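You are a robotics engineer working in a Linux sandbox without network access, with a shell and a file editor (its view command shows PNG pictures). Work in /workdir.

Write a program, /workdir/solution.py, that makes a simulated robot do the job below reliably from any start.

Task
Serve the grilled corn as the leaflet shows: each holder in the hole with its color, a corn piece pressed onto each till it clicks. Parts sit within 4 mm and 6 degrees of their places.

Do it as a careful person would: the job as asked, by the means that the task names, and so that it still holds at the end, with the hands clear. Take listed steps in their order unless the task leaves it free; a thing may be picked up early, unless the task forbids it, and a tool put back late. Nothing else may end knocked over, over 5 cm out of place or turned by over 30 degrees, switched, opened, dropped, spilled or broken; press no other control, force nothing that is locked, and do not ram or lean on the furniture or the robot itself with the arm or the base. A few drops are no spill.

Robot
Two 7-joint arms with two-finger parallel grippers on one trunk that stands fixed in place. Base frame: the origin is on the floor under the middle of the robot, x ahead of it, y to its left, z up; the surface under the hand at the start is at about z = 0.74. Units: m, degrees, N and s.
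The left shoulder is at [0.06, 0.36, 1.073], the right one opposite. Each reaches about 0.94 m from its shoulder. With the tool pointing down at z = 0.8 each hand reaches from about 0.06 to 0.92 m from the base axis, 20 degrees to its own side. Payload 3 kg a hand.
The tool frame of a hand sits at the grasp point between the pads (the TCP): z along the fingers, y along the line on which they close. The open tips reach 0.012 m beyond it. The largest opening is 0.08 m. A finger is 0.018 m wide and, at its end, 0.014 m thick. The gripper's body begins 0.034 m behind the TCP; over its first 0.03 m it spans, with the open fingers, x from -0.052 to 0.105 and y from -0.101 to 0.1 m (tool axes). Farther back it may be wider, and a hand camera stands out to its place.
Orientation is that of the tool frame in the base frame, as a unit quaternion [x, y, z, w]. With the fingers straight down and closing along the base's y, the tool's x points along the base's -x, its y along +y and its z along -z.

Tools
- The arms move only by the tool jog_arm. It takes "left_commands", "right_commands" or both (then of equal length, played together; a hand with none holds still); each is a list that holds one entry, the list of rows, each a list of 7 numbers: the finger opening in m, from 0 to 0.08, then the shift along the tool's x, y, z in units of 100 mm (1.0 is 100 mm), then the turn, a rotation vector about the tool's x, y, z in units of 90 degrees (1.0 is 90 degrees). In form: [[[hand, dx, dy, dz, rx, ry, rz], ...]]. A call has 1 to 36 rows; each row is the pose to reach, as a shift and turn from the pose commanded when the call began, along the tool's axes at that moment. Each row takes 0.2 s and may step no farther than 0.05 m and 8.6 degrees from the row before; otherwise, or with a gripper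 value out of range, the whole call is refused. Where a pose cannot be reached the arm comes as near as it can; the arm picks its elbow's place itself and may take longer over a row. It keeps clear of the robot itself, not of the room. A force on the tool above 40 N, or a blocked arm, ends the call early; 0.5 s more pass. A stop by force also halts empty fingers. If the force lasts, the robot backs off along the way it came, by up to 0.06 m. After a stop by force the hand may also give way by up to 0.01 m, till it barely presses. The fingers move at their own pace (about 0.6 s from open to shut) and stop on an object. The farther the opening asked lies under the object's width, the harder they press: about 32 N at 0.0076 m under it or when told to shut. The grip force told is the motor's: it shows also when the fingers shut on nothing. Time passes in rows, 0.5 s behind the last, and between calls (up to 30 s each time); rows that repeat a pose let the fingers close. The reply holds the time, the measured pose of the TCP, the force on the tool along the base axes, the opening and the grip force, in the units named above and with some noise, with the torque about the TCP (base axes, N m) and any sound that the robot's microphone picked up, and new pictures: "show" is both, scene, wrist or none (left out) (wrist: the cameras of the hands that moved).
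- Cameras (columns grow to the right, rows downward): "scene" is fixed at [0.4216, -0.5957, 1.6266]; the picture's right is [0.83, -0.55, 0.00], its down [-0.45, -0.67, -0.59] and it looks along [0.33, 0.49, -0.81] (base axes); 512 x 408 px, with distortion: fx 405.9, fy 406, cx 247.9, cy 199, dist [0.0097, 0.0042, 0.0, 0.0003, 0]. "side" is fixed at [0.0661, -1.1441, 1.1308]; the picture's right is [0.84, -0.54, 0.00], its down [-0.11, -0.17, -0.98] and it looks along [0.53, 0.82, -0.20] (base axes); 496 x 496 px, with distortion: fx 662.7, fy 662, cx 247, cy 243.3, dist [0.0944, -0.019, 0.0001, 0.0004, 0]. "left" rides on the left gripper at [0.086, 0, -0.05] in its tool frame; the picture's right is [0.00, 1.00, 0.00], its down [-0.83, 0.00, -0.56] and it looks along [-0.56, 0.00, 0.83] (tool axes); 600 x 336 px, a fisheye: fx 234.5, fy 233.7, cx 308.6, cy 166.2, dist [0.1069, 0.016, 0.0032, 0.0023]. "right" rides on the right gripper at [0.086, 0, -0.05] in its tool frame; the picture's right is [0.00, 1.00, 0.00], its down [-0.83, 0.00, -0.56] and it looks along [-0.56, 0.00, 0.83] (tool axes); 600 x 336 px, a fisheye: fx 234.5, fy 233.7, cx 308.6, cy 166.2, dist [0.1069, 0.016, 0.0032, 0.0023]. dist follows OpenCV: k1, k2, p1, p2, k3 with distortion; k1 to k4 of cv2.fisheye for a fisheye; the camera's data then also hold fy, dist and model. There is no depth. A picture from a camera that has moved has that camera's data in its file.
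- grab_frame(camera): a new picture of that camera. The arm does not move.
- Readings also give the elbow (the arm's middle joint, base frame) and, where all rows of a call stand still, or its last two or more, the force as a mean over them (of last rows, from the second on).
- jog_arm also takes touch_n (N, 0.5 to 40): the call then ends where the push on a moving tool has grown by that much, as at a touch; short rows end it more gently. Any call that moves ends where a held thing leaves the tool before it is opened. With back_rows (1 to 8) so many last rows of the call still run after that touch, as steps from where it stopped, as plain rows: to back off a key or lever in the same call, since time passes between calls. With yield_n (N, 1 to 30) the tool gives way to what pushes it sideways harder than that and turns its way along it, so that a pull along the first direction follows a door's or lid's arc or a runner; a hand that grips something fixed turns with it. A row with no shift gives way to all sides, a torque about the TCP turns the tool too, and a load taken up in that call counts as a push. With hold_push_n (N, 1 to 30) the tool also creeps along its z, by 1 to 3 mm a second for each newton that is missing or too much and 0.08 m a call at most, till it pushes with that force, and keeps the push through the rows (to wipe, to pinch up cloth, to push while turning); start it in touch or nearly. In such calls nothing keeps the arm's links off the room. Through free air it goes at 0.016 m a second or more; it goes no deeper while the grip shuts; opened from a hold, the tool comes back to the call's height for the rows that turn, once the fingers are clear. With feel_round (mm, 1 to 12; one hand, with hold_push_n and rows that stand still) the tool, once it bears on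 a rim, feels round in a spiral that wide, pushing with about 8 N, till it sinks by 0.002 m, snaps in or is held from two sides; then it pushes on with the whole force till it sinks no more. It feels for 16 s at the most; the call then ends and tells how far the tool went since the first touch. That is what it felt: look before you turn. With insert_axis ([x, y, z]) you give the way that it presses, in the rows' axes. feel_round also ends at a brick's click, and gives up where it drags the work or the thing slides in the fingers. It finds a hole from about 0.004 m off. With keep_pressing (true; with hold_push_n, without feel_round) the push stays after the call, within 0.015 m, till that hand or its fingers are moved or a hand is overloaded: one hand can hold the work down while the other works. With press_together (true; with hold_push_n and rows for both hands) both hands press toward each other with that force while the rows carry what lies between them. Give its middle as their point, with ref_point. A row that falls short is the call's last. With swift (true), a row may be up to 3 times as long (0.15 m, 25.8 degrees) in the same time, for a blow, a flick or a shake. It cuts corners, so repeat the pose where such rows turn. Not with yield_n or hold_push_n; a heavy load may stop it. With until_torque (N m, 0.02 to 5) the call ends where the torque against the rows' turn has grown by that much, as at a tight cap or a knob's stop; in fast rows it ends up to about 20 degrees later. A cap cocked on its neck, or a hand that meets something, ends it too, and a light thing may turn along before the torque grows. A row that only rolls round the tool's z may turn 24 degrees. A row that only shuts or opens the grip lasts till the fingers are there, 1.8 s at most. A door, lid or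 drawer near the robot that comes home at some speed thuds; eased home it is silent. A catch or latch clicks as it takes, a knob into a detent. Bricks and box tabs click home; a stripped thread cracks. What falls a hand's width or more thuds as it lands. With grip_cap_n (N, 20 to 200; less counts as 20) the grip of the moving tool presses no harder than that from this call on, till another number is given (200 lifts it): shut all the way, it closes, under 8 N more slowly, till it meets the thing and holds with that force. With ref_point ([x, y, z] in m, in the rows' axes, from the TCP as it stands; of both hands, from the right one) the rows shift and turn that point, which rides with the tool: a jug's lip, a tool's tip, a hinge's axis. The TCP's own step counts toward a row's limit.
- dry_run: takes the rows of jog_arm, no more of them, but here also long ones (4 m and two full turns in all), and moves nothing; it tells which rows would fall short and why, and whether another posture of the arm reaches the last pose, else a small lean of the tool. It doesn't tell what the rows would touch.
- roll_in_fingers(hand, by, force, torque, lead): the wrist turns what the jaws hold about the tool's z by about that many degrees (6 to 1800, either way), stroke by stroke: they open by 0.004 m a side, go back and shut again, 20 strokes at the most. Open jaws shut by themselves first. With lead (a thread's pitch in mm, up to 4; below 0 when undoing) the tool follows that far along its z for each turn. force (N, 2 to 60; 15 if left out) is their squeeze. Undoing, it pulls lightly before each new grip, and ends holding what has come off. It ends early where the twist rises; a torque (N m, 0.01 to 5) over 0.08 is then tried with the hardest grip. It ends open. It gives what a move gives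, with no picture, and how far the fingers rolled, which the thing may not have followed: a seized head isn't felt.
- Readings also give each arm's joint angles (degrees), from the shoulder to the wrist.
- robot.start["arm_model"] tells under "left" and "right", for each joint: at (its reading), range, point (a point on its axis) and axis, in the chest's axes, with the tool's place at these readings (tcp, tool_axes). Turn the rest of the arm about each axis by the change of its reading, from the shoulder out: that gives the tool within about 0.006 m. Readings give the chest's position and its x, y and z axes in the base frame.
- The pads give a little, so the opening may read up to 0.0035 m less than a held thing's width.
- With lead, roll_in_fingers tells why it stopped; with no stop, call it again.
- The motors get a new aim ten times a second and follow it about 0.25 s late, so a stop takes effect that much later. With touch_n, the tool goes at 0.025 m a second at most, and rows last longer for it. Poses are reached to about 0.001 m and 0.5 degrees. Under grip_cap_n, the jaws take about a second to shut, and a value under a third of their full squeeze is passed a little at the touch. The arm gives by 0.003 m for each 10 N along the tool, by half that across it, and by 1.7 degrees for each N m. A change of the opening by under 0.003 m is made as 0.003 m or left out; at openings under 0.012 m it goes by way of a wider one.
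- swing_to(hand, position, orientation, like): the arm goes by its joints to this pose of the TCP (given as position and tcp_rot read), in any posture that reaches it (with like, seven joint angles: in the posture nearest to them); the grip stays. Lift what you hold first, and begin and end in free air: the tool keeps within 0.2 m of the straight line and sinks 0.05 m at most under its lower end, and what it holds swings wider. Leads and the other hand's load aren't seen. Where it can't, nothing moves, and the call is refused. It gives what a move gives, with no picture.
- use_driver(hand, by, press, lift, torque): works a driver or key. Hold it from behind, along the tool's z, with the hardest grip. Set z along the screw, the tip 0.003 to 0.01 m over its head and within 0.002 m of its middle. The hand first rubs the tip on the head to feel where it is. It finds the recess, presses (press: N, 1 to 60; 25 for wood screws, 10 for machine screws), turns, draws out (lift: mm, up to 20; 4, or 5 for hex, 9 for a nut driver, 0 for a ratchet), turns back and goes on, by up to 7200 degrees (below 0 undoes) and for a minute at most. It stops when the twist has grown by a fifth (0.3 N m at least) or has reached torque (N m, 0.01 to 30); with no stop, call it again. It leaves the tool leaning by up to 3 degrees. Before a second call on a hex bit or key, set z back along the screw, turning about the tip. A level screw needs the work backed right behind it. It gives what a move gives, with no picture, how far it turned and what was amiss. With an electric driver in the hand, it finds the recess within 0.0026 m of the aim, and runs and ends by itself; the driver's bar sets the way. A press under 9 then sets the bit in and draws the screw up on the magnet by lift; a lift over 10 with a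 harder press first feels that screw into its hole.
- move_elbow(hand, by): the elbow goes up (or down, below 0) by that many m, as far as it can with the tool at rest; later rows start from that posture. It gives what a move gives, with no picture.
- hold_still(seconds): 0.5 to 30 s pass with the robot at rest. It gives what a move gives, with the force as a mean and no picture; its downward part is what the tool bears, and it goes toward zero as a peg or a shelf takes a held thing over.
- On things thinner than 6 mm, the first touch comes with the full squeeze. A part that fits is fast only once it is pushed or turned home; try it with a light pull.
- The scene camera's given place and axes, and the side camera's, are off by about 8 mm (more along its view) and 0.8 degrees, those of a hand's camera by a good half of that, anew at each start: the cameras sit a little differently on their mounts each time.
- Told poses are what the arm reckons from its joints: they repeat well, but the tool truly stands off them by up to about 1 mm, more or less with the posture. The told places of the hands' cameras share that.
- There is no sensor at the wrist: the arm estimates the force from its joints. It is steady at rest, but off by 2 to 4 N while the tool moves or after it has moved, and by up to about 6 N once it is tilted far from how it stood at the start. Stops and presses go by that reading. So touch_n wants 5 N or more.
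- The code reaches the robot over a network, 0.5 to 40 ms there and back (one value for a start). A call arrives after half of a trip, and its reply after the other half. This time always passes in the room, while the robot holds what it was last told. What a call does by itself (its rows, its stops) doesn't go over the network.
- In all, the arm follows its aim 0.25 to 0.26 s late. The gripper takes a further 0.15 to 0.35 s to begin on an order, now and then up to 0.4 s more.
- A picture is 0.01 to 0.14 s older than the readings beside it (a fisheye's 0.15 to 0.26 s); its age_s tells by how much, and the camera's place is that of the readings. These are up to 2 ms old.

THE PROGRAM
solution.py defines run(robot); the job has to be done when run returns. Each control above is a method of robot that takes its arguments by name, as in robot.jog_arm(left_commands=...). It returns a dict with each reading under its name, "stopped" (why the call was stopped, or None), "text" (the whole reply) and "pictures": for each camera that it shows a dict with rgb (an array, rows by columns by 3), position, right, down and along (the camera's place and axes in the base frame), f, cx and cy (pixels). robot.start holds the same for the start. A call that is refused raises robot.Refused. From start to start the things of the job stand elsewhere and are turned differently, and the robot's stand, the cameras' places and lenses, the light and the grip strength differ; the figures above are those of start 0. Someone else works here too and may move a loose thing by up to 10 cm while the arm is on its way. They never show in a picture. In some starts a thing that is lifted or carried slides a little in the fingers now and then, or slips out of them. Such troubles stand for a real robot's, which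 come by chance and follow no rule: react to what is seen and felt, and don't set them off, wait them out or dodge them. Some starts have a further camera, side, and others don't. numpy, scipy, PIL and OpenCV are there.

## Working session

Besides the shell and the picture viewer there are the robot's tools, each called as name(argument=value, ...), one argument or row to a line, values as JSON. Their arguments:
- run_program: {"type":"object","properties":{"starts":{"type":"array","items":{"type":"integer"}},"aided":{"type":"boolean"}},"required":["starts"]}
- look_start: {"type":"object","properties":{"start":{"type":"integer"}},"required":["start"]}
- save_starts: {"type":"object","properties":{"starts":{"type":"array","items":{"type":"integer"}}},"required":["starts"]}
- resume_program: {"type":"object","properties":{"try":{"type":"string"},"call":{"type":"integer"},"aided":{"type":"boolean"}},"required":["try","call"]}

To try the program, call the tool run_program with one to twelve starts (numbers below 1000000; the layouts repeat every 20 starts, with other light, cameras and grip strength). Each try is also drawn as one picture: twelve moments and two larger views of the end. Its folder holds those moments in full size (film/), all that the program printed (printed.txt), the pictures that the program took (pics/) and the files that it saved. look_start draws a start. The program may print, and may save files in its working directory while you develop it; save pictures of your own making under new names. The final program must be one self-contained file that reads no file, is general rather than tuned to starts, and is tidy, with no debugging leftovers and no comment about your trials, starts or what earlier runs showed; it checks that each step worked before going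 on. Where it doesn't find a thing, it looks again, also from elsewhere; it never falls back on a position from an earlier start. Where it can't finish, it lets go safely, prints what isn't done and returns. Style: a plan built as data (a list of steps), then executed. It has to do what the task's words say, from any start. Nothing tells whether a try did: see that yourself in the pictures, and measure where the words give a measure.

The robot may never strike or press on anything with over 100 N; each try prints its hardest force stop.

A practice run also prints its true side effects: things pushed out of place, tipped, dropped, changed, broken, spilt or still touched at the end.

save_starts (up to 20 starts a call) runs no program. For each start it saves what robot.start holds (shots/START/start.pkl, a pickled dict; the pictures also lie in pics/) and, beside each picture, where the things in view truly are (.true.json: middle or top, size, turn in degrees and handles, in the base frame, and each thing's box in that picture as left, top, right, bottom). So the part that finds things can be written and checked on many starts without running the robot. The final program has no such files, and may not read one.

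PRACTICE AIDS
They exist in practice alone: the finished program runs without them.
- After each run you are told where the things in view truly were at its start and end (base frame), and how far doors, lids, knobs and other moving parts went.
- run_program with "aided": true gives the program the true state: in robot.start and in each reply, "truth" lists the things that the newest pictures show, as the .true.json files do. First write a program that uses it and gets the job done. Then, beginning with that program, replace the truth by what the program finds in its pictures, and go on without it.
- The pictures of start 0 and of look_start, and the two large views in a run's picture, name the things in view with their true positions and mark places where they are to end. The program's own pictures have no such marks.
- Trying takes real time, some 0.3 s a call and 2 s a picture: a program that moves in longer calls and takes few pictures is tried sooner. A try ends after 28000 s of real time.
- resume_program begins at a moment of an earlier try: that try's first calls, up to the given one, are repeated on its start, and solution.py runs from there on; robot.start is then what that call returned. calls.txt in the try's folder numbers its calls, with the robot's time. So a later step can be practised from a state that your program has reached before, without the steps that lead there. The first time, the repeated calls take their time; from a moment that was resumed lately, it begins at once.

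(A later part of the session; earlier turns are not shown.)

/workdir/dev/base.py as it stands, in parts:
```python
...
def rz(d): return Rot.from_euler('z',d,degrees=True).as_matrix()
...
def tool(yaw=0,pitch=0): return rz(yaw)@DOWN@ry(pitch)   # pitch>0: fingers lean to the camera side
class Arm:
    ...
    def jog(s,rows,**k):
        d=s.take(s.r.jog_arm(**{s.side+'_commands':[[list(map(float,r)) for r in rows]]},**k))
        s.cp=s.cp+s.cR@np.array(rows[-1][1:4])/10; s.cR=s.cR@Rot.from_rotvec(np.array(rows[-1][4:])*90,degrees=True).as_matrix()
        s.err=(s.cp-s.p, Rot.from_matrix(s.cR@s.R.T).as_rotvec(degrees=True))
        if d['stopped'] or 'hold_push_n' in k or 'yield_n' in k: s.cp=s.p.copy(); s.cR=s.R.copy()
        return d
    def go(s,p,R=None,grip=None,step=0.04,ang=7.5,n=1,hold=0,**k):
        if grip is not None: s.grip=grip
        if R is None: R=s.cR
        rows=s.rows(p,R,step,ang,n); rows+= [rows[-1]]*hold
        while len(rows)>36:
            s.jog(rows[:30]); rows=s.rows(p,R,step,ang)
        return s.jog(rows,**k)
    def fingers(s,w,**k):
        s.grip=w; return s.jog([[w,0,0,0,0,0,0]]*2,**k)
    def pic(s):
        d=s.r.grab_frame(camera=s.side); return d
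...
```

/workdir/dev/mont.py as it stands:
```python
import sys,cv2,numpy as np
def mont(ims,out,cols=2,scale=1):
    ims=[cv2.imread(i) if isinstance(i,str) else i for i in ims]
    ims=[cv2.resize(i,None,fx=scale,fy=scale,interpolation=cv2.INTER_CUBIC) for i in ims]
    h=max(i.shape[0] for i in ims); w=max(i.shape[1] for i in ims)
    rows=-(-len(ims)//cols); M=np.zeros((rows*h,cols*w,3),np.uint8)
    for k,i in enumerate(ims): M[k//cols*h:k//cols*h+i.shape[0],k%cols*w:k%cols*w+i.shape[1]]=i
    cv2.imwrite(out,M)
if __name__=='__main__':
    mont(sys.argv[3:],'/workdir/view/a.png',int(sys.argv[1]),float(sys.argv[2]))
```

run_program(
  starts=[0],
  aided=true,
)

```text
start 0: the program ran to its end; ended at 99 s after 68 calls; force stops 0; side effects: none; picture: runs/006_start0/film.png
truly, at the start (base frame, m): corn stand middle [0.703, -0.05, 0.763], turned 55.0 degrees; red corn holder middle [0.649, 0.356, 0.801], turned -88.0 degrees; white corn holder middle [0.774, 0.241, 0.801], turned -88.0 degrees; blue corn holder middle [0.654, 0.236, 0.801], turned -88.0 degrees; green corn holder middle [0.768, 0.361, 0.801], turned -88.0 degrees; purple corn holder middle [0.711, 0.298, 0.801], turned -88.0 degrees; grilled corn piece middle [0.784, -0.324, 0.78], turned 90.0 degrees; grilled corn piece middle [0.784, -0.456, 0.78], turned 90.0 degrees; grilled corn piece middle [0.718, -0.39, 0.78], turned 90.0 degrees; grilled corn piece middle [0.652, -0.324, 0.78], turned 90.0 degrees; grilled corn piece middle [0.523, -0.376, 0.764], turned 70.0 degrees; black prep tray middle [0.711, 0.298, 0.752], turned -88.0 degrees
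truly, at the end (base frame, m): corn stand middle [0.703, -0.05, 0.763], turned 55.0 degrees; red corn holder middle [0.648, 0.356, 0.801], turned -88.0 degrees; white corn holder middle [0.773, 0.241, 0.801], turned -88.0 degrees; blue corn holder middle [0.683, -0.036, 0.812], turned -88.0 degrees; green corn holder middle [0.768, 0.361, 0.801], turned -88.0 degrees; purple corn holder middle [0.711, 0.298, 0.801], turned -88.0 degrees; grilled corn piece middle [0.784, -0.324, 0.78], turned 90.0 degrees; grilled corn piece middle [0.784, -0.456, 0.78], turned 90.0 degrees; grilled corn piece middle [0.718, -0.39, 0.78], turned 90.0 degrees; grilled corn piece middle [0.683, -0.036, 0.865], turned 90.0 degrees; grilled corn piece middle [0.523, -0.376, 0.764], turned 70.0 degrees; black prep tray middle [0.711, 0.298, 0.752], turned -88.0 degrees; corn leaflet middle [0.967, -0.106, 0.873], turned -89.0 degrees; brown prep tray middle [0.718, -0.39, 0.745], turned -90.0 degrees
.24, 0.16] w 0.0475 31.9 stop stopped in row 10 (right hand): the force on the tool change []
    [([0.682, -0.036, 0.812], -87.0, 1)] [([0.681, -0.035, 0.867], 90.0, 0)]
off [0, 4, 0] t 82.0 p [ 0.6808 -0.0334  0.8824] err [ 1.7  1.7 -4.4] [0.23 0.   0.12] F [ 0.6 -2.3  0.4] T [0.19, -0.02, 0.39] w 0.0475 32.0 stop stopped in row 10 (right hand): the force on the tool change []
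    [([0.682, -0.035, 0.812], -88.0, 1)] [([0.681, -0.033, 0.867], 90.0, 1)]
off [5, 0, 0] t 84.1 p [ 0.6877 -0.0345  0.9208] err [ -0.2  -1.2 -42.8] [-0.46 -0.12 -0.12] F [-0.2 -0.6  0. ] T [0.1, -0.02, 0.23] w 0.0475 32.2 stop stopped in row 4 (right hand): the force on the tool changed []
    [([0.682, -0.036, 0.812], -89.0, 1)] [([0.688, -0.035, 0.905], 90.0, 0)]
off [0, -5, 0] t 86.0 p [ 0.6829 -0.041   0.9207] err [ -0.4   0.3 -42.7] [-0.    0.    0.11] F [ 0.6 -0.2  1.3] T [0.13, 0.06, 0.3] w 0.0475 32.0 stop stopped in row 3 (right hand): the force on the tool changed []
    [([0.682, -0.036, 0.812], -88.0, 0)] [([0.683, -0.041, 0.905], 90.0, 0)]
off [-6, 0, 0] t 87.8 p [ 0.676  -0.0356  0.9207] err [  0.5  -0.1 -42.7] [ 0.   -0.   -0.11] F [0.2 0.1 0.9] T [0.21, 0.02, 0.21] w 0.0475 32.1 stop stopped in row 3 (right hand): the force on the tool changed []
    [([0.682, -0.036, 0.812], -88.0, 0)] [([0.677, -0.036, 0.905], 90.0, 0)]
off [0, 7, 0] t 89.8 p [ 0.6837 -0.0284  0.9206] err [ -1.2  -0.3 -42.6] [0. 0. 0.] F [1.2 0.2 0.3] T [0.01, 0.18, 0.17] w 0.0475 31.4 stop stopped in row 4 (right hand): the force on the tool changed []
    [([0.683, -0.036, 0.812], -89.0, 0)] [([0.684, -0.028, 0.905], 90.0, 0)]
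 t 90.5 p [ 0.6818 -0.0338  0.9258] err [0.7 0.1 0.2] [-0.   -0.11  0.11] F [ 1.1  0.3 -0.9] T [0.0, 0.14, 0.2] w 0.0475 31.9 stop  []
 t 93.2 p [ 0.6817 -0.0345  0.8822] err [ 0.8  0.8 -4.2] [0.11 0.   0.  ] F [ 0.1 -0.9  0.5] T [-0.05, -0.06, 0.11] w 0.0475 31.8 stop stopped in row 10 (right hand): the force on the tool change []
push t 95.7 p [ 0.6833 -0.0344  0.8803] err [-1.6 -0.1  1.9] [-0.    0.11  0.11] F [-1.5 -3.  20.8] T [-0.29, 0.22, 0.06] w 0.0479 32.5 stop  ['heard: snap']
[([0.683, -0.035, 0.812], -88.0, 1)] [([0.703, -0.05, 0.763], 55.0, 0)] [([0.684, -0.034, 0.865], 90.0, 0)]
open t 98.2 p [ 0.683  -0.0349  0.8805] err [ 0.3  0.5 -0.2] [0.11 0.   0.  ] F [ 1.  -0.6  0.3] T [-0.05, 0.11, 0.04] w 0.0698 0.1 stop  []
up t 99.5 p [ 0.6814 -0.0358  1.0086] err [ 1.1  0.1 11.4] [-0.23 -0.46 -0.  ] F [-0.5 -0.1 -0.1] T [0.07, -0.19, 0.29] w 0.0698 0.1 stop  []
```

```bash
cd /workdir; d=$(ls -d runs/* | tail -1); cut -c1-260 $d/printed.txt | head -44; python3 dev/mont.py 2 1.3 $(ls $d/pics/*left.png | tail -n +2)
```

```text
down t 4.5 p [0.6539 0.2357 0.832 ] err [0.1 0.3 0. ] [ 0.   -0.11  0.  ] F [-2.3 -1.8  0.4] T [0.02, -0.15, 0.04] w 0.0299 0.0 stop  []
shut t 5.8 p [0.6539 0.2357 0.832 ] err [0.1 0.3 0. ] [ 0.   -0.11  0.  ] F [-2.1 -1.7  0.5] T [0.0, -0.14, 0.03] w 0.0043 31.7 stop  []
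off [1, 0, 0] t 12.4 p [ 0.6834 -0.036   0.8432] err [ 0.1  0.3 -5.2] [ 0.   -0.11  0.  ] F [-2.5  0.6  0.1] T [-0.14, -0.25, 0.05] w 0.0043 32.0 stop stopped in row 9 (left hand): the force on the tool changed  []
    [([0.683, -0.036, 0.812], -87.0, 0)]
off [0, 1, 0] t 15.6 p [ 0.6833 -0.0348  0.8432] err [-0.8  0.1 -5.2] [0. 0. 0.] F [-2.  -0.8 -0.4] T [-0.15, -0.41, 0.07] w 0.0043 32.1 stop stopped in row 9 (left hand): the force on the tool changed  []
    [([0.683, -0.035, 0.812], -87.0, 0)]
off [-1, 0, 0] t 18.9 p [ 0.6814 -0.0358  0.8431] err [ 0.1  0.1 -5.1] [-0.11  0.34  0.  ] F [0.4 0.5 1.2] T [-0.14, -0.3, -0.03] w 0.0043 32.3 stop stopped in row 9 (left hand): the force on the tool changed  []
    [([0.682, -0.036, 0.812], -87.0, 1)]
off [0, -1, 0] t 22.4 p [ 0.6822 -0.0363  0.8434] err [ 0.3 -0.4 -5.4] [0. 0. 0.] F [-0.1  1.2 -0.3] T [-0.21, -0.13, 0.05] w 0.0043 32.0 stop stopped in row 9 (left hand): the force on the tool changed  []
    [([0.682, -0.036, 0.812], -87.0, 1)]
off [2, 0, 0] t 25.6 p [ 0.6838 -0.0361  0.8432] err [ 0.7  0.4 -5.2] [-0.   -0.11 -0.  ] F [-3.3  1.3  0.1] T [-0.18, -0.24, 0.11] w 0.0043 32.3 stop stopped in row 9 (left hand): the force on the tool changed  []
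    [([0.683, -0.036, 0.812], -86.0, 1)]
off [0, 2, 0] t 27.5 p [ 0.6834 -0.0333  0.8752] err [ -0.9  -0.4 -37.2] [0.11 0.11 0.  ] F [-1.6 -0.5  1.4] T [-0.31, -0.2, -0.08] w 0.0043 32.1 stop stopped in row 3 (left hand): the force on the tool changed  []
    [([0.682, -0.034, 0.844], -86.0, 1)]
off [-2, 0, 0] t 29.4 p [ 0.6801 -0.036   0.8751] err [  0.4   0.3 -37.1] [0. 0. 0.] F [-0.7  0.3 -0.5] T [-0.09, -0.15, 0.04] w 0.0043 32.0 stop stopped in row 3 (left hand): the force on the tool changed  []
    [([0.679, -0.036, 0.844], -86.0, 1)]
off [0, -2, 0] t 31.2 p [ 0.6826 -0.0375  0.8751] err [ -0.1  -0.2 -37.1] [0. 0. 0.] F [-1.4 -0.5  1.6] T [-0.06, -0.01, 0.1] w 0.0043 32.1 stop stopped in row 3 (left hand): the force on the tool changed  []
    [([0.682, -0.038, 0.844], -86.0, 1)]
off [-4, 0, 0] t 33.2 p [ 0.6782 -0.036   0.8752] err [  0.3   0.3 -37.2] [ 0.   -0.11  0.  ] F [-1.8  0.1 -1.3] T [-0.11, -0.13, 0.1] w 0.0043 32.1 stop stopped in row 4 (left hand): the force on the tool changed  []
    [([0.677, -0.036, 0.844], -86.0, 1)]
off [0, 4, 0] t 35.2 p [ 0.6832 -0.0311  0.875 ] err [ -0.7  -0.6 -37. ] [0.   0.11 0.  ] F [-0.4  0.6  0.2] T [-0.16, -0.06, -0.04] w 0.0043 32.1 stop stopped in row 4 (left hand): the force on the tool changed  []
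    [([0.682, -0.031, 0.844], -86.0, 1)]
off [0, 0, 0] t 37.1 p [ 0.6821 -0.036   0.8747] err [  0.4   0.3 -36.7] [0. 0. 0.] F [-1.6  0.2  1.2] T [-0.24, -0.12, 0.12] w 0.0043 31.5 stop stopped in row 3 (left hand): the force on the tool changed  []
    [([0.681, -0.036, 0.844], -86.0, 1)]
feel t 44.9 p [ 0.6846 -0.0339  0.8428] err [-2.1 -1.8 34.2] [ 1.26 -0.57  0.  ] F [-2.2  0.1 -1. ] T [-0.07, -0.25, 0.02] w 0.0043 32.3 stop stopped in row 3 (left hand): it sank and bears again, or is ['the left tool went since the first touch: [0.0018, 0.00
    [([0.683, -0.035, 0.812], -85.0, 1)]
open t 46.3 p [ 0.6846 -0.0339  0.8428] err [0. 0. 0.] [0. 0. 0.] F [-1.9  0.2 -1.2] T [-0.09, -0.26, 0.02] w 0.0302 0.0 stop  []
up t 47.4 p [ 0.682  -0.0351  0.9492] err [ 0.5 -0.6  0.8] [-0.11 -0.    0.  ] F [-1.1  0.3 -0.6] T [-0.19, -0.08, 0.0] w 0.0302 0.1 stop  []
[([0.682, -0.036, 0.812], -85.0, 0)]
 t 50.2 p [0.5489 0.3503 0.9992] err [ 1.1 -0.3  0.8] [0.11 0.12 0.11] F [-0.4  1.   1.2] T [-0.24, -0.22, 0.03] w 0.0302 0.1 stop  []
above t 52.1 p [ 0.6515 -0.3234  0.9009] err [ 0.5 -0.6 -0.9] [ 0.   -0.11 -0.11] F [0.3 0.2 0.8] T [0.07, -0.11, 0.09] w 0.0799 0.1 stop  []
off [2, 0, 0] t 63.1 p [ 0.6836 -0.0352  0.8821] err [ 0.9 -0.5 -4.1] [ 0.   -0.11 -0.11] F [ 0.5 -1.3  2.3] T [0.22, 0.16, 0.11] w 0.0475 32.4 stop stopped in row 10 (right hand): the force on the tool change []
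    [([0.683, -0.035, 0.812], -85.0, 1)] [([0.684, -0.035, 0.866], 90.0, 0)]
off [0, 2, 0] t 66.8 p [ 0.683  -0.0342  0.8822] err [-0.5  0.5 -4.2] [ 0.11  0.11 -0.  ] F [ 0.6 -0.2  1.8] T [0.05, 0.01, 0.33] w 0.0475 32.1 stop stopped in row 10 (right hand): the force on the tool change []
    [([0.683, -0.035, 0.812], -85.0, 1)] [([0.683, -0.034, 0.867], 90.0, 0)]
off [3, 0, 0] t 70.5 p [ 0.685  -0.0349  0.8828] err [ 0.5 -0.8 -4.8] [-0.11 -0.23  0.  ] F [-1.   0.7  1.4] T [-0.19, 0.14, 0.26] w 0.0475 32.2 stop stopped in row 10 (right hand): the force on the tool change []
    [([0.684, -0.035, 0.812], -86.0, 2)] [([0.685, -0.035, 0.867], 90.0, 0)]
off [0, -3, 0] t 74.3 p [ 0.6831 -0.0389  0.8825] err [-0.6  0.2 -4.5] [-0.46  0.34  0.  ] F [-0.1  0.6  0.9] T [0.15, -0.03, 0.19] w 0.0475 32.2 stop stopped in row 10 (right hand): the force on the tool change []
    [([0.683, -0.037, 0.812], -86.0, 2)] [([0.683, -0.039, 0.867], 90.0, 0)]
off [-4, 0, 0] t 78.0 p [ 0.6801 -0.0355  0.8822] err [-1.6 -0.2 -4.2] [0.69 0.23 0.  ] F [ 0.3 -0.5  1. ] T [0.11, -0.24, 0.16] w 0.0475 31.9 stop stopped in row 10 (right hand): the force on the tool change []
    [([0.682, -0.036, 0.812], -87.0, 1)] [([0.681, -0.035, 0.867], 90.0, 0)]
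off [0, 4, 0] t 82.0 p [ 0.6808 -0.0334  0.8824] err [ 1.7  1.7 -4.4] [0.23 0.   0.12] F [ 0.6 -2.3  0.4] T [0.19, -0.02, 0.39] w 0.0475 32.0 stop stopped in row 10 (right hand): the force on the tool change []
    [([0.682, -0.035, 0.812], -88.0, 1)] [([0.681, -0.033, 0.867], 90.0, 1)]
off [5, 0, 0] t 84.1 p [ 0.6877 -0.0345  0.9208] err [ -0.2  -1.2 -42.8] [-0.46 -0.12 -0.12] F [-0.2 -0.6  0. ] T [0.1, -0.02, 0.23] w 0.0475 32.2 stop stopped in row 4 (right hand): the force on the tool changed []
```

View /workdir/view/a.png

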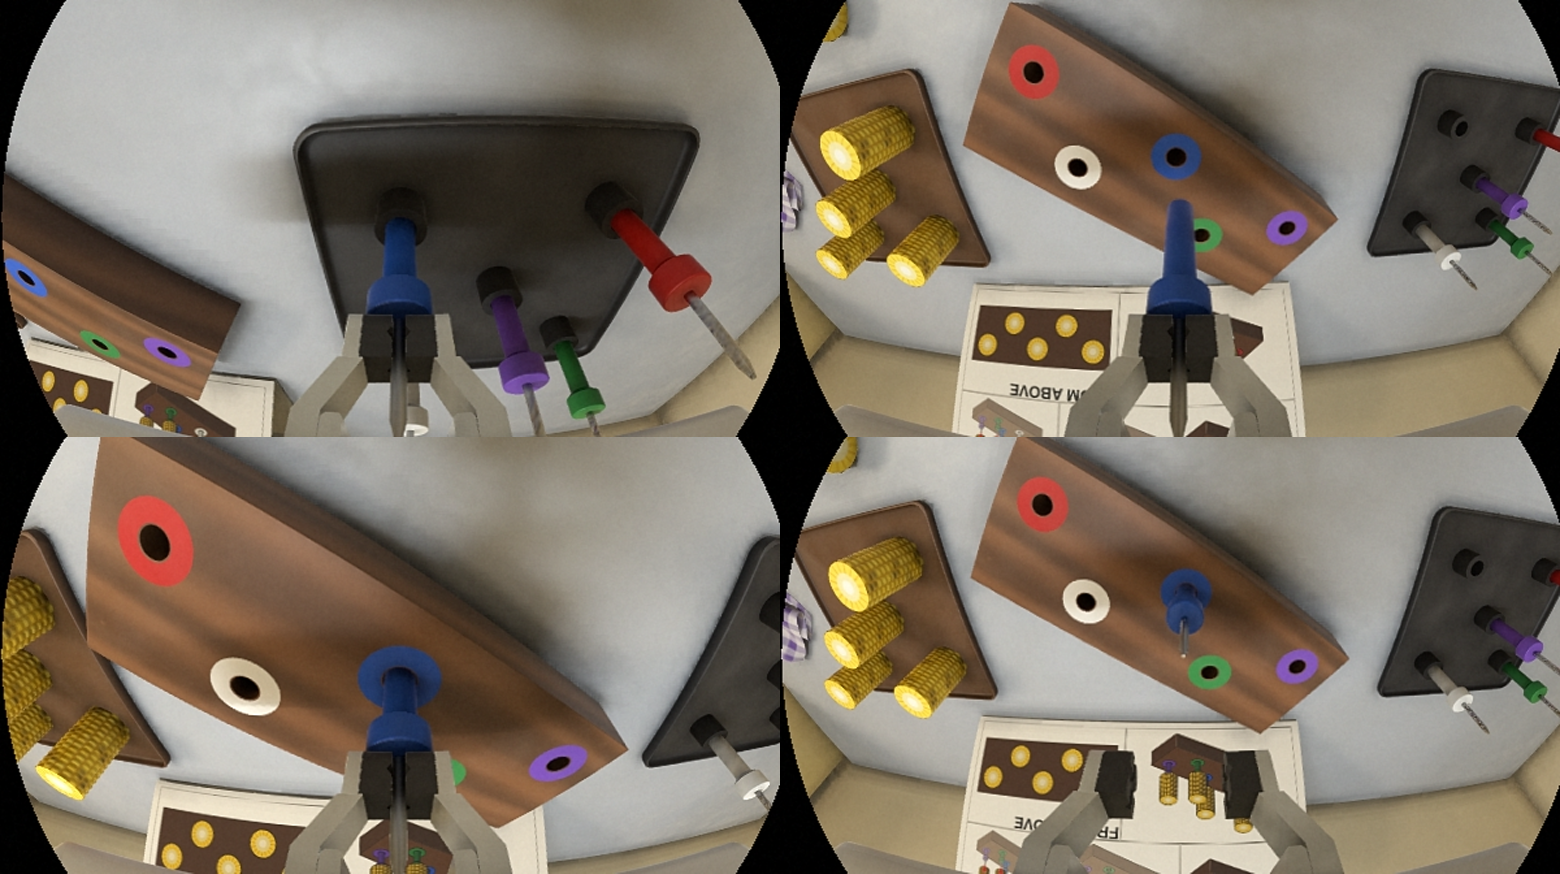

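```bash
cd /workdir; cat dev/base.py > solution.py; cat >> solution.py <<'E'
RING={'red':(-.12,.025),'white':(-.06,-.025),'blue':(0,.025),'green':(.06,-.025),'purple':(.12,.025)}
W={}
def upd(d,tag=''):
    for t in d.get('truth',[]):
        n=t['name']; c=np.array(t['centre'])
        if 'piece' in n: continue
        if n in W and np.linalg.norm(W[n][0]-c)>.004 and n!=HELD[0]: print('MOVED',tag,n,W[n],c,t.get('yaw'),t.get('tilt'))
        W[n]=(c,t.get('yaw'),t.get('tilt'))
    cs=[(np.array(t['centre']),t['yaw'],t['tilt']) for t in d.get('truth',[]) if 'piece' in t['name']]
    return cs
HELD=[None]
def hole(c):
    p,y,_=W['corn stand']; h=p+rz(y)@[*RING[c],0]; h[2]=0; return h
def run(robot):
    L=Arm(robot,'left'); Rr=Arm(robot,'right')
    upd(robot.start)
    Rr.go([.45,-.45,1.05],tool(0)); L.go([.6,.3,1.0],tool(0)); upd(L.pic())
    done=[]
    for col in RING:
        n=col+' corn holder'
        if np.hypot(*(hole(col)[:2]-[.06,.36]))>.795: print('far',col); continue
        for k in range(3):
            h=W[n][0]*[1,1,0]
            L.go(h+[0,0,.9],tool(0),grip=0.03); upd(L.pic(),'above '+col)
            if np.linalg.norm(W[n][0]*[1,1,0]-h)<.002: break
        d=L.go(h+[0,0,.832],step=0.02); upd(d,'down')
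        d=L.fingers(0.0); upd(d,'shut'); HELD[0]=n
        def rel(d,t):
            upd(d,t); print(col,t,d['time'],'rel',(W[n][0]-L.p)*1000,W[n][2],L.width,d['stopped'],[l for l in d['text'].split('\n') if 'heard' in l])
        rel(L.go(h+[0,0,.97]),'lift'); rel(L.go(hole(col)+[0,0,.97]),'carry'); rel(L.go(hole(col)+[0,0,.90]),'hover'); upd(L.pic())
        if L.width<.002: 
            print('LOST',W[n]); robot.grab_frame(camera='scene'); L.go(L.p+[0,0,.08]); continue
        off=(W[n][0]-L.p)*[1,1,0]
        L.go(hole(col)-off+[0,0,.885])
        d=L.go(hole(col)-off+[0,0,.835],step=.005,touch_n=7); rel(d,'ins %.4f'%L.p[2])
        if W[n][0][2]>.82:
            d=L.jog([[0,0,0,0,0,0,0]]*3,hold_push_n=8,feel_round=6); rel(d,'feel %.4f'%L.p[2])
        L.fingers(0.03); upd(L.go(L.p*[1,1,0]+[0,0,.97],tool(0))); HELD[0]=None
        print(col,'end',W[n])
        if W[n][0][2]<.815 and W[n][2]<5: done.append(col)
    L.go([.5,.45,1.05])
    Rr.go([.6,-.35,1.0]); cs=upd(Rr.pic())
    for col in done:
        if np.hypot(*(hole(col)[:2]-[.06,-.36]))>.795: print('far',col); continue
        up=[c for c in cs if c[2]<10 and c[0][2]<.79]
        if not up: break
        c=up[0][0]
        for k in range(3):
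            Rr.go(c*[1,1,0]+[0,0,.88],tool(0),grip=0.08); cs2=upd(Rr.pic(),'above corn')
            c2=min([x for x in cs2 if x[2]<10 and x[0][2]<.79],key=lambda x:np.linalg.norm(x[0]-c))[0]
            if np.linalg.norm(c2-c)<.003: break
            print('MOVED corn',cs,cs2); c=c2
        h=c*[1,1,0]
        Rr.go(h+[0,0,.796],step=.02); Rr.fingers(0)
        def rel(d,t):
            x=min(upd(d,t),key=lambda x:np.linalg.norm(x[0]-Rr.p)); print('corn',col,t,d['time'],'rel',(x[0]-Rr.p)*1000,x[2],Rr.width,d['stopped'],[l for l in d['text'].split('\n') if 'heard' in l]); return x
        rel(Rr.go(h+[0,0,.99]),'lift'); rel(Rr.go(hole(col)+[0,0,.99]),'carry'); x=rel(Rr.go(hole(col)+[0,0,.95]),'hover'); upd(Rr.pic())
        if Rr.width<.02:
            print('LOST'); robot.grab_frame(camera='scene'); cs=upd(Rr.go([.6,-.35,1.0])); continue
        off=(x[0]-Rr.p)*[1,1,0]
        Rr.go(hole(col)-off+[0,0,.935])
        rel(Rr.go(hole(col)-off+[0,0,.876],step=.005,touch_n=7),'touch')
        rel(Rr.jog([[0,0,0,0,0,0,0]]*8,hold_push_n=22),'push %.4f'%Rr.p[2])
        Rr.fingers(.065); Rr.go(Rr.p*[1,1,0]+[0,0,1.0],tool(0))
        Rr.go([.6,-.35,1.0]); cs=upd(Rr.pic())
E
```

```text
(no output)
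```

run_program(
  starts=[21,22,23,26,27,28,29,30,31,32,34,35],
  aided=true,
)

```text
start 21: the program ran to its end; ended at 165 s after 114 calls; force stops 0; side effects: none; picture: runs/007_start21/film.png
truly, at the start (base frame, m): corn stand middle [0.631, 0.002, 0.763], turned 169.0 degrees; red corn holder middle [0.621, 0.44, 0.801], turned -98.0 degrees; white corn holder middle [0.723, 0.304, 0.801], turned -98.0 degrees; blue corn holder middle [0.604, 0.321, 0.801], turned -98.0 degrees; green corn holder middle [0.74, 0.423, 0.801], turned -98.0 degrees; purple corn holder middle [0.672, 0.372, 0.801], turned -98.0 degrees; grilled corn piece middle [0.739, -0.197, 0.78], turned 87.0 degrees; grilled corn piece middle [0.731, -0.329, 0.78], turned 87.0 degrees; grilled corn piece middle [0.669, -0.259, 0.78], turned 87.0 degrees; grilled corn piece middle [0.607, -0.189, 0.78], turned 87.0 degrees; grilled corn piece middle [0.593, -0.34, 0.768], turned 145.0 degrees; brown prep tray middle [0.669, -0.259, 0.745], turned -93.0 degrees; napkin middle [0.626, -0.534, 0.757], its own corners [[0.604, -0.535, 0.74], [0.559, -0.607, 0.741], [0.653, -0.536, 0.741], [0.661, -0.41, 0.743]], 23% lying open; black prep tray middle [0.672, 0.372, 0.752], turned -98.0 degrees
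truly, at the end (base frame, m): corn stand middle [0.631, 0.002, 0.763], turned 169.0 degrees; red corn holder middle [0.621, 0.44, 0.801], turned -98.0 degrees; white corn holder middle [0.695, 0.016, 0.812], turned -98.0 degrees; blue corn holder middle [0.626, -0.022, 0.812], turned -99.0 degrees; green corn holder middle [0.576, 0.038, 0.812], turned -99.0 degrees; purple corn holder middle [0.508, 0.0, 0.812], turned -99.0 degrees; grilled corn piece middle [0.695, 0.016, 0.865], turned 87.0 degrees; grilled corn piece middle [0.626, -0.022, 0.865], turned 87.0 degrees; grilled corn piece middle [0.576, 0.038, 0.865], turned 86.0 degrees; grilled corn piece middle [0.508, 0.0, 0.865], turned 86.0 degrees; grilled corn piece middle [0.593, -0.34, 0.768], turned -123.0 degrees; brown prep tray middle [0.669, -0.259, 0.745], turned -93.0 degrees; napkin middle [0.626, -0.534, 0.757], its own corners [[0.604, -0.535, 0.74], [0.559, -0.607, 0.741], [0.653, -0.536, 0.741], [0.661, -0.41, 0.743]], 23% lying open; black prep tray middle [0.672, 0.372, 0.752], turned -98.0 degrees
 pose now lies on the row's line, as far along as the tool got []
green end (array([0.576, 0.038, 0.812]), -98.0, 0)
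purple lift 58.9 rel [ -0.3  -0.2 -30.3] 0 0.0043 None []
purple carry 61.7 rel [ -0.4   0.3 -30.2] 0 0.0043 None []
purple hover 62.6 rel [ -0.4  -0.2 -30.6] 0 0.0043 None []
purple ins 0.8425 66.2 rel [  0.2  -0.1 -30.5] 0 0.0043 stopped in row 11 (left hand): the force on the tool changed by as much as was asked; the commanded pose now lies on the row's line, as far along as the tool got []
purple end (array([0.508, 0.   , 0.812]), -99.0, 0)
corn white lift 82.4 rel [  0.4  -0.7 -15.7] 0 0.0477 None []
corn white carry 84.3 rel [ -0.1   0.5 -16. ] 0 0.0477 None []
corn white hover 85.2 rel [  0.5  -0.2 -15.9] 0 0.0477 None []
corn white touch 89.1 rel [ -0.2   0.  -16.6] 0 0.0477 stopped in row 12 (right hand): the force on the tool changed by as much as was asked; the commanded pose now lies on the row's line, as far along as the tool got []
corn white push 0.8811 91.3 rel [ -0.2   0.  -16.1] 0 0.0477 None ['heard: snap']
corn blue lift 104.1 rel [ 0.9  0.3 -1.5] 0 0.0477 None []
corn blue carry 106.5 rel [ 1.3  0.5 -1.7] 0 0.0477 None []
corn blue hover 107.4 rel [ 0.8  0.2 -1.8] 0 0.0477 None []
corn blue touch 111.4 rel [ 1.2  0.4 -2.3] 0 0.0477 stopped in row 12 (right hand): the force on the tool changed by as much as was asked; the commanded pose now lies on the row's line, as far along as the tool got []
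corn blue push 0.8669 113.5 rel [ 1.1  0.5 -1.9] 0 0.0477 None ['heard: snap']
corn green lift 127.8 rel [ 1.8  0.1 -4.6] 0 0.0477 None []
corn green carry 130.1 rel [ 1.8  0.  -4.5] 0 0.0477 None []
corn green hover 131.0 rel [ 2.3  0.  -4.9] 0 0.0477 None []
corn green touch 134.9 rel [ 2.  -0.3 -4.7] 0 0.0477 stopped in row 12 (right hand): the force on the tool changed by as much as was asked; the commanded pose now lies on the row's line, as far along as the tool got []
corn green push 0.8697 137.0 rel [ 2.3  0.1 -4.7] 0 0.0477 None ['heard: snap']
corn purple lift 149.8 rel [ 2.5  0.4 -5.4] 0 0.0477 None []
corn purple carry 151.6 rel [ 2.6 -0.3 -5.1] 0 0.0477 None []
corn purple hover 152.5 rel [ 3.  -0.2 -5.5] 0 0.0477 None []
corn purple touch 156.4 rel [ 2.8  0.3 -5.3] 0 0.0477 stopped in row 12 (right hand): the force on the tool changed by as much as was asked; the commanded pose now lies on the row's line, as far along as the tool got []
corn purple push 0.8700 158.6 rel [ 3.1  0.5 -5. ] 0 0.0477 None ['heard: snap']

start 22: the program ran to its end; ended at 177 s after 126 calls; force stops 0; side effects: none; picture: runs/007_start22/film.png
truly, at the start (base frame, m): corn stand middle [0.619, -0.008, 0.763], turned -169.0 degrees; red corn holder middle [0.616, 0.4, 0.801], turned -92.0 degrees; white corn holder middle [0.732, 0.276, 0.801], turned -92.0 degrees; blue corn holder middle [0.612, 0.28, 0.801], turned -92.0 degrees; green corn holder middle [0.736, 0.396, 0.801], turned -92.0 degrees; purple corn holder middle [0.674, 0.338, 0.801], turned -92.0 degrees; grilled corn piece middle [0.739, -0.243, 0.78], turned 84.0 degrees; grilled corn piece middle [0.725, -0.374, 0.78], turned 84.0 degrees; grilled corn piece middle [0.666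, -0.302, 0.78], turned 84.0 degrees; grilled corn piece middle [0.608, -0.229, 0.78], turned 84.0 degrees; grilled corn piece middle [0.608, -0.373, 0.768], turned -60.0 degrees; brown prep tray middle [0.666, -0.302, 0.745], turned -96.0 degrees
truly, at the end (base frame, m): corn stand middle [0.619, -0.008, 0.763], turned -169.0 degrees; red corn holder middle [0.742, -0.009, 0.812], turned -92.0 degrees; white corn holder middle [0.673, 0.029, 0.812], turned -92.0 degrees; blue corn holder middle [0.624, -0.032, 0.812], turned -92.0 degrees; green corn holder middle [0.556, 0.006, 0.812], turned -92.0 degrees; purple corn holder middle [0.506, -0.055, 0.812], turned -92.0 degrees; grilled corn piece middle [0.742, -0.009, 0.865], turned 84.0 degrees; grilled corn piece middle [0.673, 0.029, 0.865], turned 84.0 degrees; grilled corn piece middle [0.624, -0.032, 0.865], turned 84.0 degrees; grilled corn piece middle [0.556, 0.006, 0.865], turned 84.0 degrees; grilled corn piece middle [0.606, -0.374, 0.768], turned -152.0 degrees; brown prep tray middle [0.666, -0.302, 0.745], turned -96.0 degrees; napkin middle [0.626, -0.634, 0.757], its own corners [[0.604, -0.635, 0.74], [0.559, -0.707, 0.741], [0.653, -0.636, 0.741], [0.661, -0.51, 0.743]], 23% lying open; black prep tray middle [0.673, 0.338, 0.752], turned -92.0 degrees
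ommanded pose now lies on the row's line, as far along as the tool got []
green end (array([0.555, 0.005, 0.812]), -92.0, 0)
purple lift 77.5 rel [ -1.    0.4 -29.8] 0 0.0042 None []
purple carry 80.2 rel [ -0.7   0.4 -30.1] 0 0.0042 None []
purple hover 81.2 rel [ -1.4   0.4 -30.9] 0 0.0042 None []
purple ins 0.8423 84.7 rel [ -1.1  -0.4 -30.3] 0 0.0042 stopped in row 11 (left hand): the force on the tool changed by as much as was asked; the commanded pose now lies on the row's line, as far along as the tool got []
purple end (array([ 0.506, -0.055,  0.812]), -92.0, 0)
corn red lift 98.8 rel [  0.6   0.6 -16.4] 0 0.0473 None []
corn red carry 100.5 rel [  1.1   0.3 -16.4] 0 0.0473 None []
corn red hover 101.5 rel [  1.    0.7 -16.1] 0 0.0473 None []
corn red touch 105.4 rel [  1.2   0.4 -16.6] 0 0.0473 stopped in row 12 (right hand): the force on the tool changed by as much as was asked; the commanded pose now lies on the row's line, as far along as the tool got []
corn red push 0.8809 107.5 rel [  1.1   0.1 -15.9] 0 0.0473 None ['heard: snap']
corn white lift 119.6 rel [ 2.3  0.  -2.2] 0 0.0475 None []
corn white carry 122.3 rel [ 2.6 -0.2 -1.9] 0 0.0475 None []
corn white hover 123.3 rel [ 2.2 -0.2 -1.3] 0 0.0475 None []
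corn white touch 127.2 rel [ 3.   0.2 -2.4] 0 0.0475 stopped in row 12 (right hand): the force on the tool changed by as much as was asked; the commanded pose now lies on the row's line, as far along as the tool got []
corn white push 0.8668 129.3 rel [ 3.1  0.4 -1.8] 0 0.0475 None ['heard: snap']
corn blue lift 140.9 rel [ 3.   0.4 -4. ] 0 0.0475 None []
corn blue carry 142.9 rel [ 3.4 -0.1 -4.1] 0 0.0475 None []
corn blue hover 143.8 rel [ 3.   0.4 -3.4] 0 0.0475 None []
corn blue touch 147.7 rel [ 3.4  0.5 -4.3] 1 0.0475 stopped in row 12 (right hand): the force on the tool changed by as much as was asked; the commanded pose now lies on the row's line, as far along as the tool got []
corn blue push 0.8688 149.8 rel [ 3.  -0.3 -3.8] 0 0.0475 None ['heard: snap']
corn green lift 161.7 rel [ 1.9 -0.4 -4.7] 0 0.0475 None []
corn green carry 163.4 rel [ 2.4  0.1 -5.3] 0 0.0475 None []
corn green hover 164.4 rel [ 1.8  0.5 -4.8] 0 0.0475 None []
corn green touch 168.3 rel [ 1.6  0.1 -5.7] 1 0.0475 stopped in row 12 (right hand): the force on the tool changed by as much as was asked; the commanded pose now lies on the row's line, as far along as the tool got []
corn green push 0.8702 170.4 rel [ 2.4  0.4 -5.2] 0 0.0475 None ['heard: snap']

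start 23: the program ran to its end; ended at 172 s after 126 calls; force stops 0; side effects: none; picture: runs/007_start23/film.png
truly, at the start (base frame, m): corn stand middle [0.623, 0.031, 0.763], turned 77.0 degrees; red corn holder middle [0.569, 0.4, 0.801], turned -76.0 degrees; white corn holder middle [0.714, 0.313, 0.801], turned -76.0 degrees; blue corn holder middle [0.598, 0.284, 0.801], turned -76.0 degrees; green corn holder middle [0.685, 0.43, 0.801], turned -76.0 degrees; purple corn holder middle [0.641, 0.357, 0.801], turned -76.0 degrees; grilled corn piece middle [0.745, -0.23, 0.78], turned 88.0 degrees; grilled corn piece middle [0.741, -0.362, 0.78], turned 88.0 degrees; grilled corn piece middle [0.677, -0.294, 0.78], turned 88.0 degrees; grilled corn piece middle [0.613, -0.225, 0.78], turned 88.0 degrees; grilled corn piece middle [0.459, -0.244, 0.764], turned 163.0 degrees; black prep tray middle [0.641, 0.357, 0.752], turned -76.0 degrees; brown prep tray middle [0.677, -0.294, 0.745], turned -92.0 degrees
truly, at the end (base frame, m): corn stand middle [0.623, 0.031, 0.763], turned 77.0 degrees; red corn holder middle [0.573, -0.08, 0.812], turned -76.0 degrees; white corn holder middle [0.635, -0.033, 0.812], turned -76.0 degrees; blue corn holder middle [0.599, 0.037, 0.812], turned -77.0 degrees; green corn holder middle [0.661, 0.085, 0.812], turned -76.0 degrees; purple corn holder middle [0.626, 0.154, 0.812], turned -76.0 degrees; grilled corn piece middle [0.573, -0.08, 0.865], turned 88.0 degrees; grilled corn piece middle [0.635, -0.033, 0.865], turned 88.0 degrees; grilled corn piece middle [0.599, 0.037, 0.865], turned 88.0 degrees; grilled corn piece middle [0.661, 0.084, 0.865], turned 88.0 degrees; grilled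 corn piece middle [0.459, -0.244, 0.764], turned 163.0 degrees; brown prep tray middle [0.677, -0.294, 0.745], turned -92.0 degrees; napkin middle [0.626, -0.584, 0.757], its own corners [[0.604, -0.585, 0.74], [0.559, -0.657, 0.741], [0.653, -0.586, 0.741], [0.661, -0.46, 0.743]], 23% lying open; black prep tray middle [0.641, 0.357, 0.752], turned -76.0 degrees
 the commanded pose now lies on the row's line, as far along as the tool got []
green end (array([0.66 , 0.084, 0.812]), -76.0, 0)
purple lift 73.6 rel [  0.5  -0.4 -31. ] 0 0.0042 None []
purple carry 75.3 rel [ -0.3  -0.6 -30.8] 0 0.0042 None []
purple hover 76.2 rel [ -0.3  -0.3 -30.8] 0 0.0042 None []
purple ins 0.8431 79.7 rel [  0.2  -1.  -31.1] 0 0.0042 stopped in row 11 (left hand): the force on the tool changed by as much as was asked; the commanded pose now lies on the row's line, as far along as the tool got []
purple end (array([0.626, 0.154, 0.812]), -76.0, 0)
corn red lift 92.9 rel [  0.7   0.8 -15.2] 0 0.0477 None []
corn red carry 94.7 rel [  0.9   0.2 -15.6] 0 0.0477 None []
corn red hover 95.6 rel [  0.9  -0.2 -15.6] 0 0.0477 None []
corn red touch 99.5 rel [  1.   -0.3 -16. ] 0 0.0477 stopped in row 12 (right hand): the force on the tool changed by as much as was asked; the commanded pose now lies on the row's line, as far along as the tool got []
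corn red push 0.8805 101.6 rel [  0.8   0.4 -15.5] 0 0.0477 None ['heard: snap']
corn white lift 113.4 rel [ 1.2  0.  -2.7] 0 0.0477 None []
corn white carry 115.7 rel [ 1.6  0.5 -2.5] 0 0.0477 None []
corn white hover 116.6 rel [ 0.8  0.4 -3.3] 0 0.0477 None []
corn white touch 120.6 rel [ 1.3  0.4 -2.4] 0 0.0477 stopped in row 12 (right hand): the force on the tool changed by as much as was asked; the commanded pose now lies on the row's line, as far along as the tool got []
corn white push 0.8676 122.7 rel [ 1.1  0.3 -2.6] 0 0.0477 None ['heard: snap']
corn blue lift 134.6 rel [ 2.7  0.5 -4.4] 0 0.0477 None []
corn blue carry 136.9 rel [ 2.5 -0.1 -4.2] 0 0.0477 None []
corn blue hover 137.8 rel [ 2.5  0.8 -3.7] 1 0.0477 None []
corn blue touch 141.9 rel [ 2.6  0.2 -3.5] 1 0.0477 stopped in row 12 (right hand): the force on the tool changed by as much as was asked; the commanded pose now lies on the row's line, as far along as the tool got []
corn blue push 0.8691 144.0 rel [ 3.   0.4 -4.1] 1 0.0477 None ['heard: snap']
corn green lift 156.5 rel [ 3.3  0.7 -4.8] 0 0.0477 None []
corn green carry 158.6 rel [ 3.  -0.1 -5.1] 0 0.0477 None []
corn green hover 159.6 rel [ 3.6 -0.1 -5.1] 0 0.0477 None []
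corn green touch 163.4 rel [ 3.9 -0.2 -5.3] 1 0.0477 stopped in row 12 (right hand): the force on the tool changed by as much as was asked; the commanded pose now lies on the row's line, as far along as the tool got []
corn green push 0.8697 165.5 rel [ 3.6  0.2 -4.7] 0 0.0477 None ['heard: snap']

start 26: the program ran to its end; ended at 181 s after 136 calls; force stops 1, the hardest at 40 N; side effects: none; picture: runs/007_start26/film.png
truly, at the start (base frame, m): corn stand middle [0.61, -0.005, 0.763], turned 83.0 degrees; red corn holder middle [0.579, 0.347, 0.801], turned -85.0 degrees; white corn holder middle [0.709, 0.238, 0.801], turned -85.0 degrees; blue corn holder middle [0.59, 0.227, 0.801], turned -85.0 degrees; green corn holder middle [0.698, 0.358, 0.801], turned -85.0 degrees; purple corn holder middle [0.644, 0.293, 0.801], turned -85.0 degrees; grilled corn piece middle [0.702, -0.249, 0.78], turned 98.0 degrees; grilled corn piece middle [0.721, -0.379, 0.78], turned 98.0 degrees; grilled corn piece middle [0.646, -0.323, 0.78], turned 98.0 degrees; grilled corn piece middle [0.572, -0.268, 0.78], turned 98.0 degrees; grilled corn piece middle [0.613, -0.4, 0.768], turned 54.0 degrees; black prep tray middle [0.644, 0.293, 0.752], turned -85.0 degrees; brown prep tray middle [0.646, -0.323, 0.745], turned -82.0 degrees; corn leaflet middle [0.911, -0.003, 0.873], turned -91.0 degrees
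truly, at the end (base frame, m): corn stand middle [0.61, -0.005, 0.763], turned 83.0 degrees; red corn holder middle [0.57, -0.121, 0.812], turned -85.0 degrees; white corn holder middle [0.627, -0.068, 0.812], turned -84.0 degrees; blue corn holder middle [0.585, -0.002, 0.812], turned -85.0 degrees; green corn holder middle [0.643, 0.051, 0.812], turned -86.0 degrees; purple corn holder middle [0.601, 0.117, 0.812], turned -85.0 degrees; grilled corn piece middle [0.627, -0.068, 0.865], turned 97.0 degrees; grilled corn piece middle [0.585, -0.002, 0.865], turned 99.0 degrees; grilled corn piece middle [0.643, 0.051, 0.865], turned 99.0 degrees; grilled corn piece middle [0.601, 0.117, 0.865], turned 98.0 degrees; grilled corn piece middle [0.602, -0.397, 0.768], turned -6.0 degrees; brown prep tray middle [0.646, -0.324, 0.745], turned -82.0 degrees; napkin middle [0.626, -0.634, 0.757], its own corners [[0.604, -0.635, 0.74], [0.558, -0.707, 0.741], [0.653, -0.636, 0.741], [0.661, -0.51, 0.743]], 23% lying open; black prep tray middle [0.644, 0.293, 0.752], turned -85.0 degrees
 rel [  0.1  -0.2 -32.5] 0 0.0044 None []
purple hover 73.9 rel [  0.4   0.9 -33. ] 0 0.0044 None []
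purple ins 0.8446 77.4 rel [  0.2  -0.6 -32.6] 1 0.0044 stopped in row 11 (left hand): the force on the tool changed by as much as was asked; the commanded pose now lies on the row's line, as far along as the tool got []
purple end (array([0.601, 0.117, 0.812]), -85.0, 0)
corn red lift 90.0 rel [  18.1  -21.7 -209.6] 0 0.0 None []
corn red carry 91.5 rel [   1.5 -146.7 -210.7] 0 0.0 None []
corn red hover 92.4 rel [   1.4 -146.7 -171. ] 0 0.0 None []
LOST
corn white lift 100.7 rel [ -0.2   0.9 -16.2] 0 0.0474 None []
corn white carry 102.4 rel [ -0.9   0.4 -16.1] 0 0.0474 None []
corn white hover 103.4 rel [ -0.9  -0.3 -16.3] 0 0.0474 None []
corn white touch 107.2 rel [ -1.    0.3 -15.8] 0 0.0474 stopped in row 12 (right hand): the force on the tool changed by as much as was asked; the commanded pose now lies on the row's line, as far along as the tool got []
corn white push 0.8810 109.3 rel [ -1.4   0.  -16. ] 1 0.0474 None ['heard: snap']
corn blue lift 121.4 rel [ 2.5  0.5 -3.6] 0 0.0473 None []
corn blue carry 124.2 rel [ 2.8  0.4 -3.6] 0 0.0473 None []
corn blue hover 125.1 rel [ 2.8 -0.3 -4.1] 0 0.0473 None []
corn blue touch 129.1 rel [ 2.3  0.5 -4.1] 1 0.0473 stopped in row 12 (right hand): the force on the tool changed by as much as was asked; the commanded pose now lies on the row's line, as far along as the tool got []
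corn blue push 0.8685 131.2 rel [ 2.8  0.  -3.5] 0 0.0473 None ['heard: snap']
corn green lift 143.0 rel [ 4.2  0.  -4. ] 1 0.0473 None []
corn green carry 145.6 rel [ 4.5 -0.3 -4. ] 1 0.0473 None []
corn green hover 146.5 rel [ 4.3  0.1 -4.6] 1 0.0473 None []
corn green touch 150.5 rel [ 4.   0.  -4.1] 1 0.0473 stopped in row 12 (right hand): the force on the tool changed by as much as was asked; the commanded pose now lies on the row's line, as far along as the tool got []
corn green push 0.8688 152.6 rel [ 3.9 -0.3 -3.8] 0 0.0471 None ['heard: snap']
corn purple lift 164.9 rel [ 2.7 -0.2 -2.5] 0 0.0473 None []
corn purple carry 167.4 rel [ 2.6  0.2 -2.5] 0 0.0473 None []
corn purple hover 168.4 rel [ 2.5  0.5 -2.4] 0 0.0473 None []
corn purple touch 172.4 rel [ 2.7  0.  -2.4] 0 0.0473 stopped in row 12 (right hand): the force on the tool changed by as much as was asked; the commanded pose now lies on the row's line, as far along as the tool got []
corn purple push 0.8675 174.5 rel [ 1.8 -0.2 -2.5] 1 0.0473 None ['heard: snap']

start 27: the program ran to its end; ended at 160 s after 114 calls; force stops 0; side effects: none; picture: runs/007_start27/film.png
truly, at the start (base frame, m): corn stand middle [0.606, -0.098, 0.763], turned -168.0 degrees; red corn holder middle [0.598, 0.306, 0.801], turned -88.0 degrees; white corn holder middle [0.722, 0.19, 0.801], turned -88.0 degrees; blue corn holder middle [0.602, 0.186, 0.801], turned -88.0 degrees; green corn holder middle [0.718, 0.31, 0.801], turned -88.0 degrees; purple corn holder middle [0.66, 0.248, 0.801], turned -88.0 degrees; grilled corn piece middle [0.737, -0.291, 0.78], turned 87.0 degrees; grilled corn piece middle [0.731, -0.423, 0.78], turned 87.0 degrees; grilled corn piece middle [0.669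, -0.354, 0.78], turned 87.0 degrees; grilled corn piece middle [0.606, -0.285, 0.78], turned 87.0 degrees; grilled corn piece middle [0.575, -0.396, 0.768], turned 72.0 degrees; brown prep tray middle [0.669, -0.354, 0.745], turned -93.0 degrees
truly, at the end (base frame, m): corn stand middle [0.606, -0.098, 0.763], turned -168.0 degrees; red corn holder middle [0.598, 0.306, 0.801], turned -88.0 degrees; white corn holder middle [0.66, -0.061, 0.812], turned -88.0 degrees; blue corn holder middle [0.611, -0.122, 0.812], turned -88.0 degrees; green corn holder middle [0.542, -0.086, 0.812], turned -88.0 degrees; purple corn holder middle [0.494, -0.148, 0.812], turned -89.0 degrees; grilled corn piece middle [0.66, -0.061, 0.865], turned 87.0 degrees; grilled corn piece middle [0.611, -0.122, 0.865], turned 87.0 degrees; grilled corn piece middle [0.542, -0.086, 0.865], turned 87.0 degrees; grilled corn piece middle [0.494, -0.148, 0.865], turned 87.0 degrees; grilled corn piece middle [0.574, -0.395, 0.768], turned 163.0 degrees; brown prep tray middle [0.669, -0.354, 0.745], turned -93.0 degrees; black prep tray middle [0.66, 0.247, 0.752], turned -88.0 degrees; napkin middle [0.626, -0.684, 0.757], its own corners [[0.604, -0.685, 0.74], [0.559, -0.757, 0.741], [0.653, -0.686, 0.741], [0.661, -0.56, 0.743]], 23% lying open; corn leaflet middle [0.907, -0.093, 0.873], turned -89.0 degrees
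now lies on the row's line, as far along as the tool got []
green end (array([ 0.541, -0.086,  0.812]), -88.0, 0)
purple lift 58.3 rel [ -0.5  -0.8 -30.3] 0 0.0042 None []
purple carry 61.0 rel [ -0.4  -0.2 -30.4] 0 0.0042 None []
purple hover 62.0 rel [ -0.2  -1.  -30.5] 0 0.0042 None []
purple ins 0.8424 65.5 rel [ -0.3  -0.8 -30.4] 0 0.0042 stopped in row 11 (left hand): the force on the tool changed by as much as was asked; the commanded pose now lies on the row's line, as far along as the tool got []
purple end (array([ 0.493, -0.147,  0.812]), -88.0, 0)
corn white lift 79.9 rel [  0.9   0.6 -16.1] 0 0.0477 None []
corn white carry 81.9 rel [  0.9  -0.2 -16.3] 0 0.0477 None []
corn white hover 82.8 rel [  0.6  -0.2 -16.7] 0 0.0477 None []
corn white touch 86.7 rel [  1.    0.4 -16.8] 0 0.0477 stopped in row 12 (right hand): the force on the tool changed by as much as was asked; the commanded pose now lies on the row's line, as far along as the tool got []
corn white push 0.8815 88.8 rel [  0.2  -0.1 -16.5] 0 0.0477 None ['heard: snap']
corn blue lift 101.2 rel [ 2.3  0.4 -2.3] 0 0.0477 None []
corn blue carry 103.5 rel [ 1.9  0.  -2. ] 0 0.0477 None []
corn blue hover 104.4 rel [ 2.8 -0.1 -2.9] 0 0.0477 None []
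corn blue touch 108.4 rel [ 2.   0.7 -2.7] 0 0.0477 stopped in row 12 (right hand): the force on the tool changed by as much as was asked; the commanded pose now lies on the row's line, as far along as the tool got []
corn blue push 0.8672 110.5 rel [ 2.7 -0.1 -2.2] 0 0.0477 None ['heard: snap']
corn green lift 123.2 rel [ 1.6  0.  -5.7] 0 0.0477 None []
corn green carry 125.3 rel [ 1.2 -0.1 -5.8] 0 0.0477 None []
corn green hover 126.2 rel [ 1.4 -0.2 -5.8] 0 0.0477 None []
corn green touch 130.1 rel [ 1.5 -0.4 -5.9] 0 0.0477 stopped in row 12 (right hand): the force on the tool changed by as much as was asked; the commanded pose now lies on the row's line, as far along as the tool got []
corn green push 0.8705 132.2 rel [ 1.  -0.1 -5.5] 0 0.0477 None ['heard: snap']
corn purple lift 144.9 rel [ 1.4  0.  -7. ] 0 0.0477 None []
corn purple carry 146.4 rel [ 1.4  0.4 -6.8] 0 0.0477 None []
corn purple hover 147.4 rel [ 1.6  0.2 -6.8] 0 0.0477 None []
corn purple touch 151.4 rel [ 0.8  0.3 -6.6] 0 0.0477 stopped in row 12 (right hand): the force on the tool changed by as much as was asked; the commanded pose now lies on the row's line, as far along as the tool got []
corn purple push 0.8718 153.5 rel [ 1.4 -0.4 -6.8] 0 0.0477 None ['heard: snap']

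start 28: the program ran to its end; ended at 183 s after 136 calls; force stops 0; side effects: none; picture: runs/007_start28/film.png
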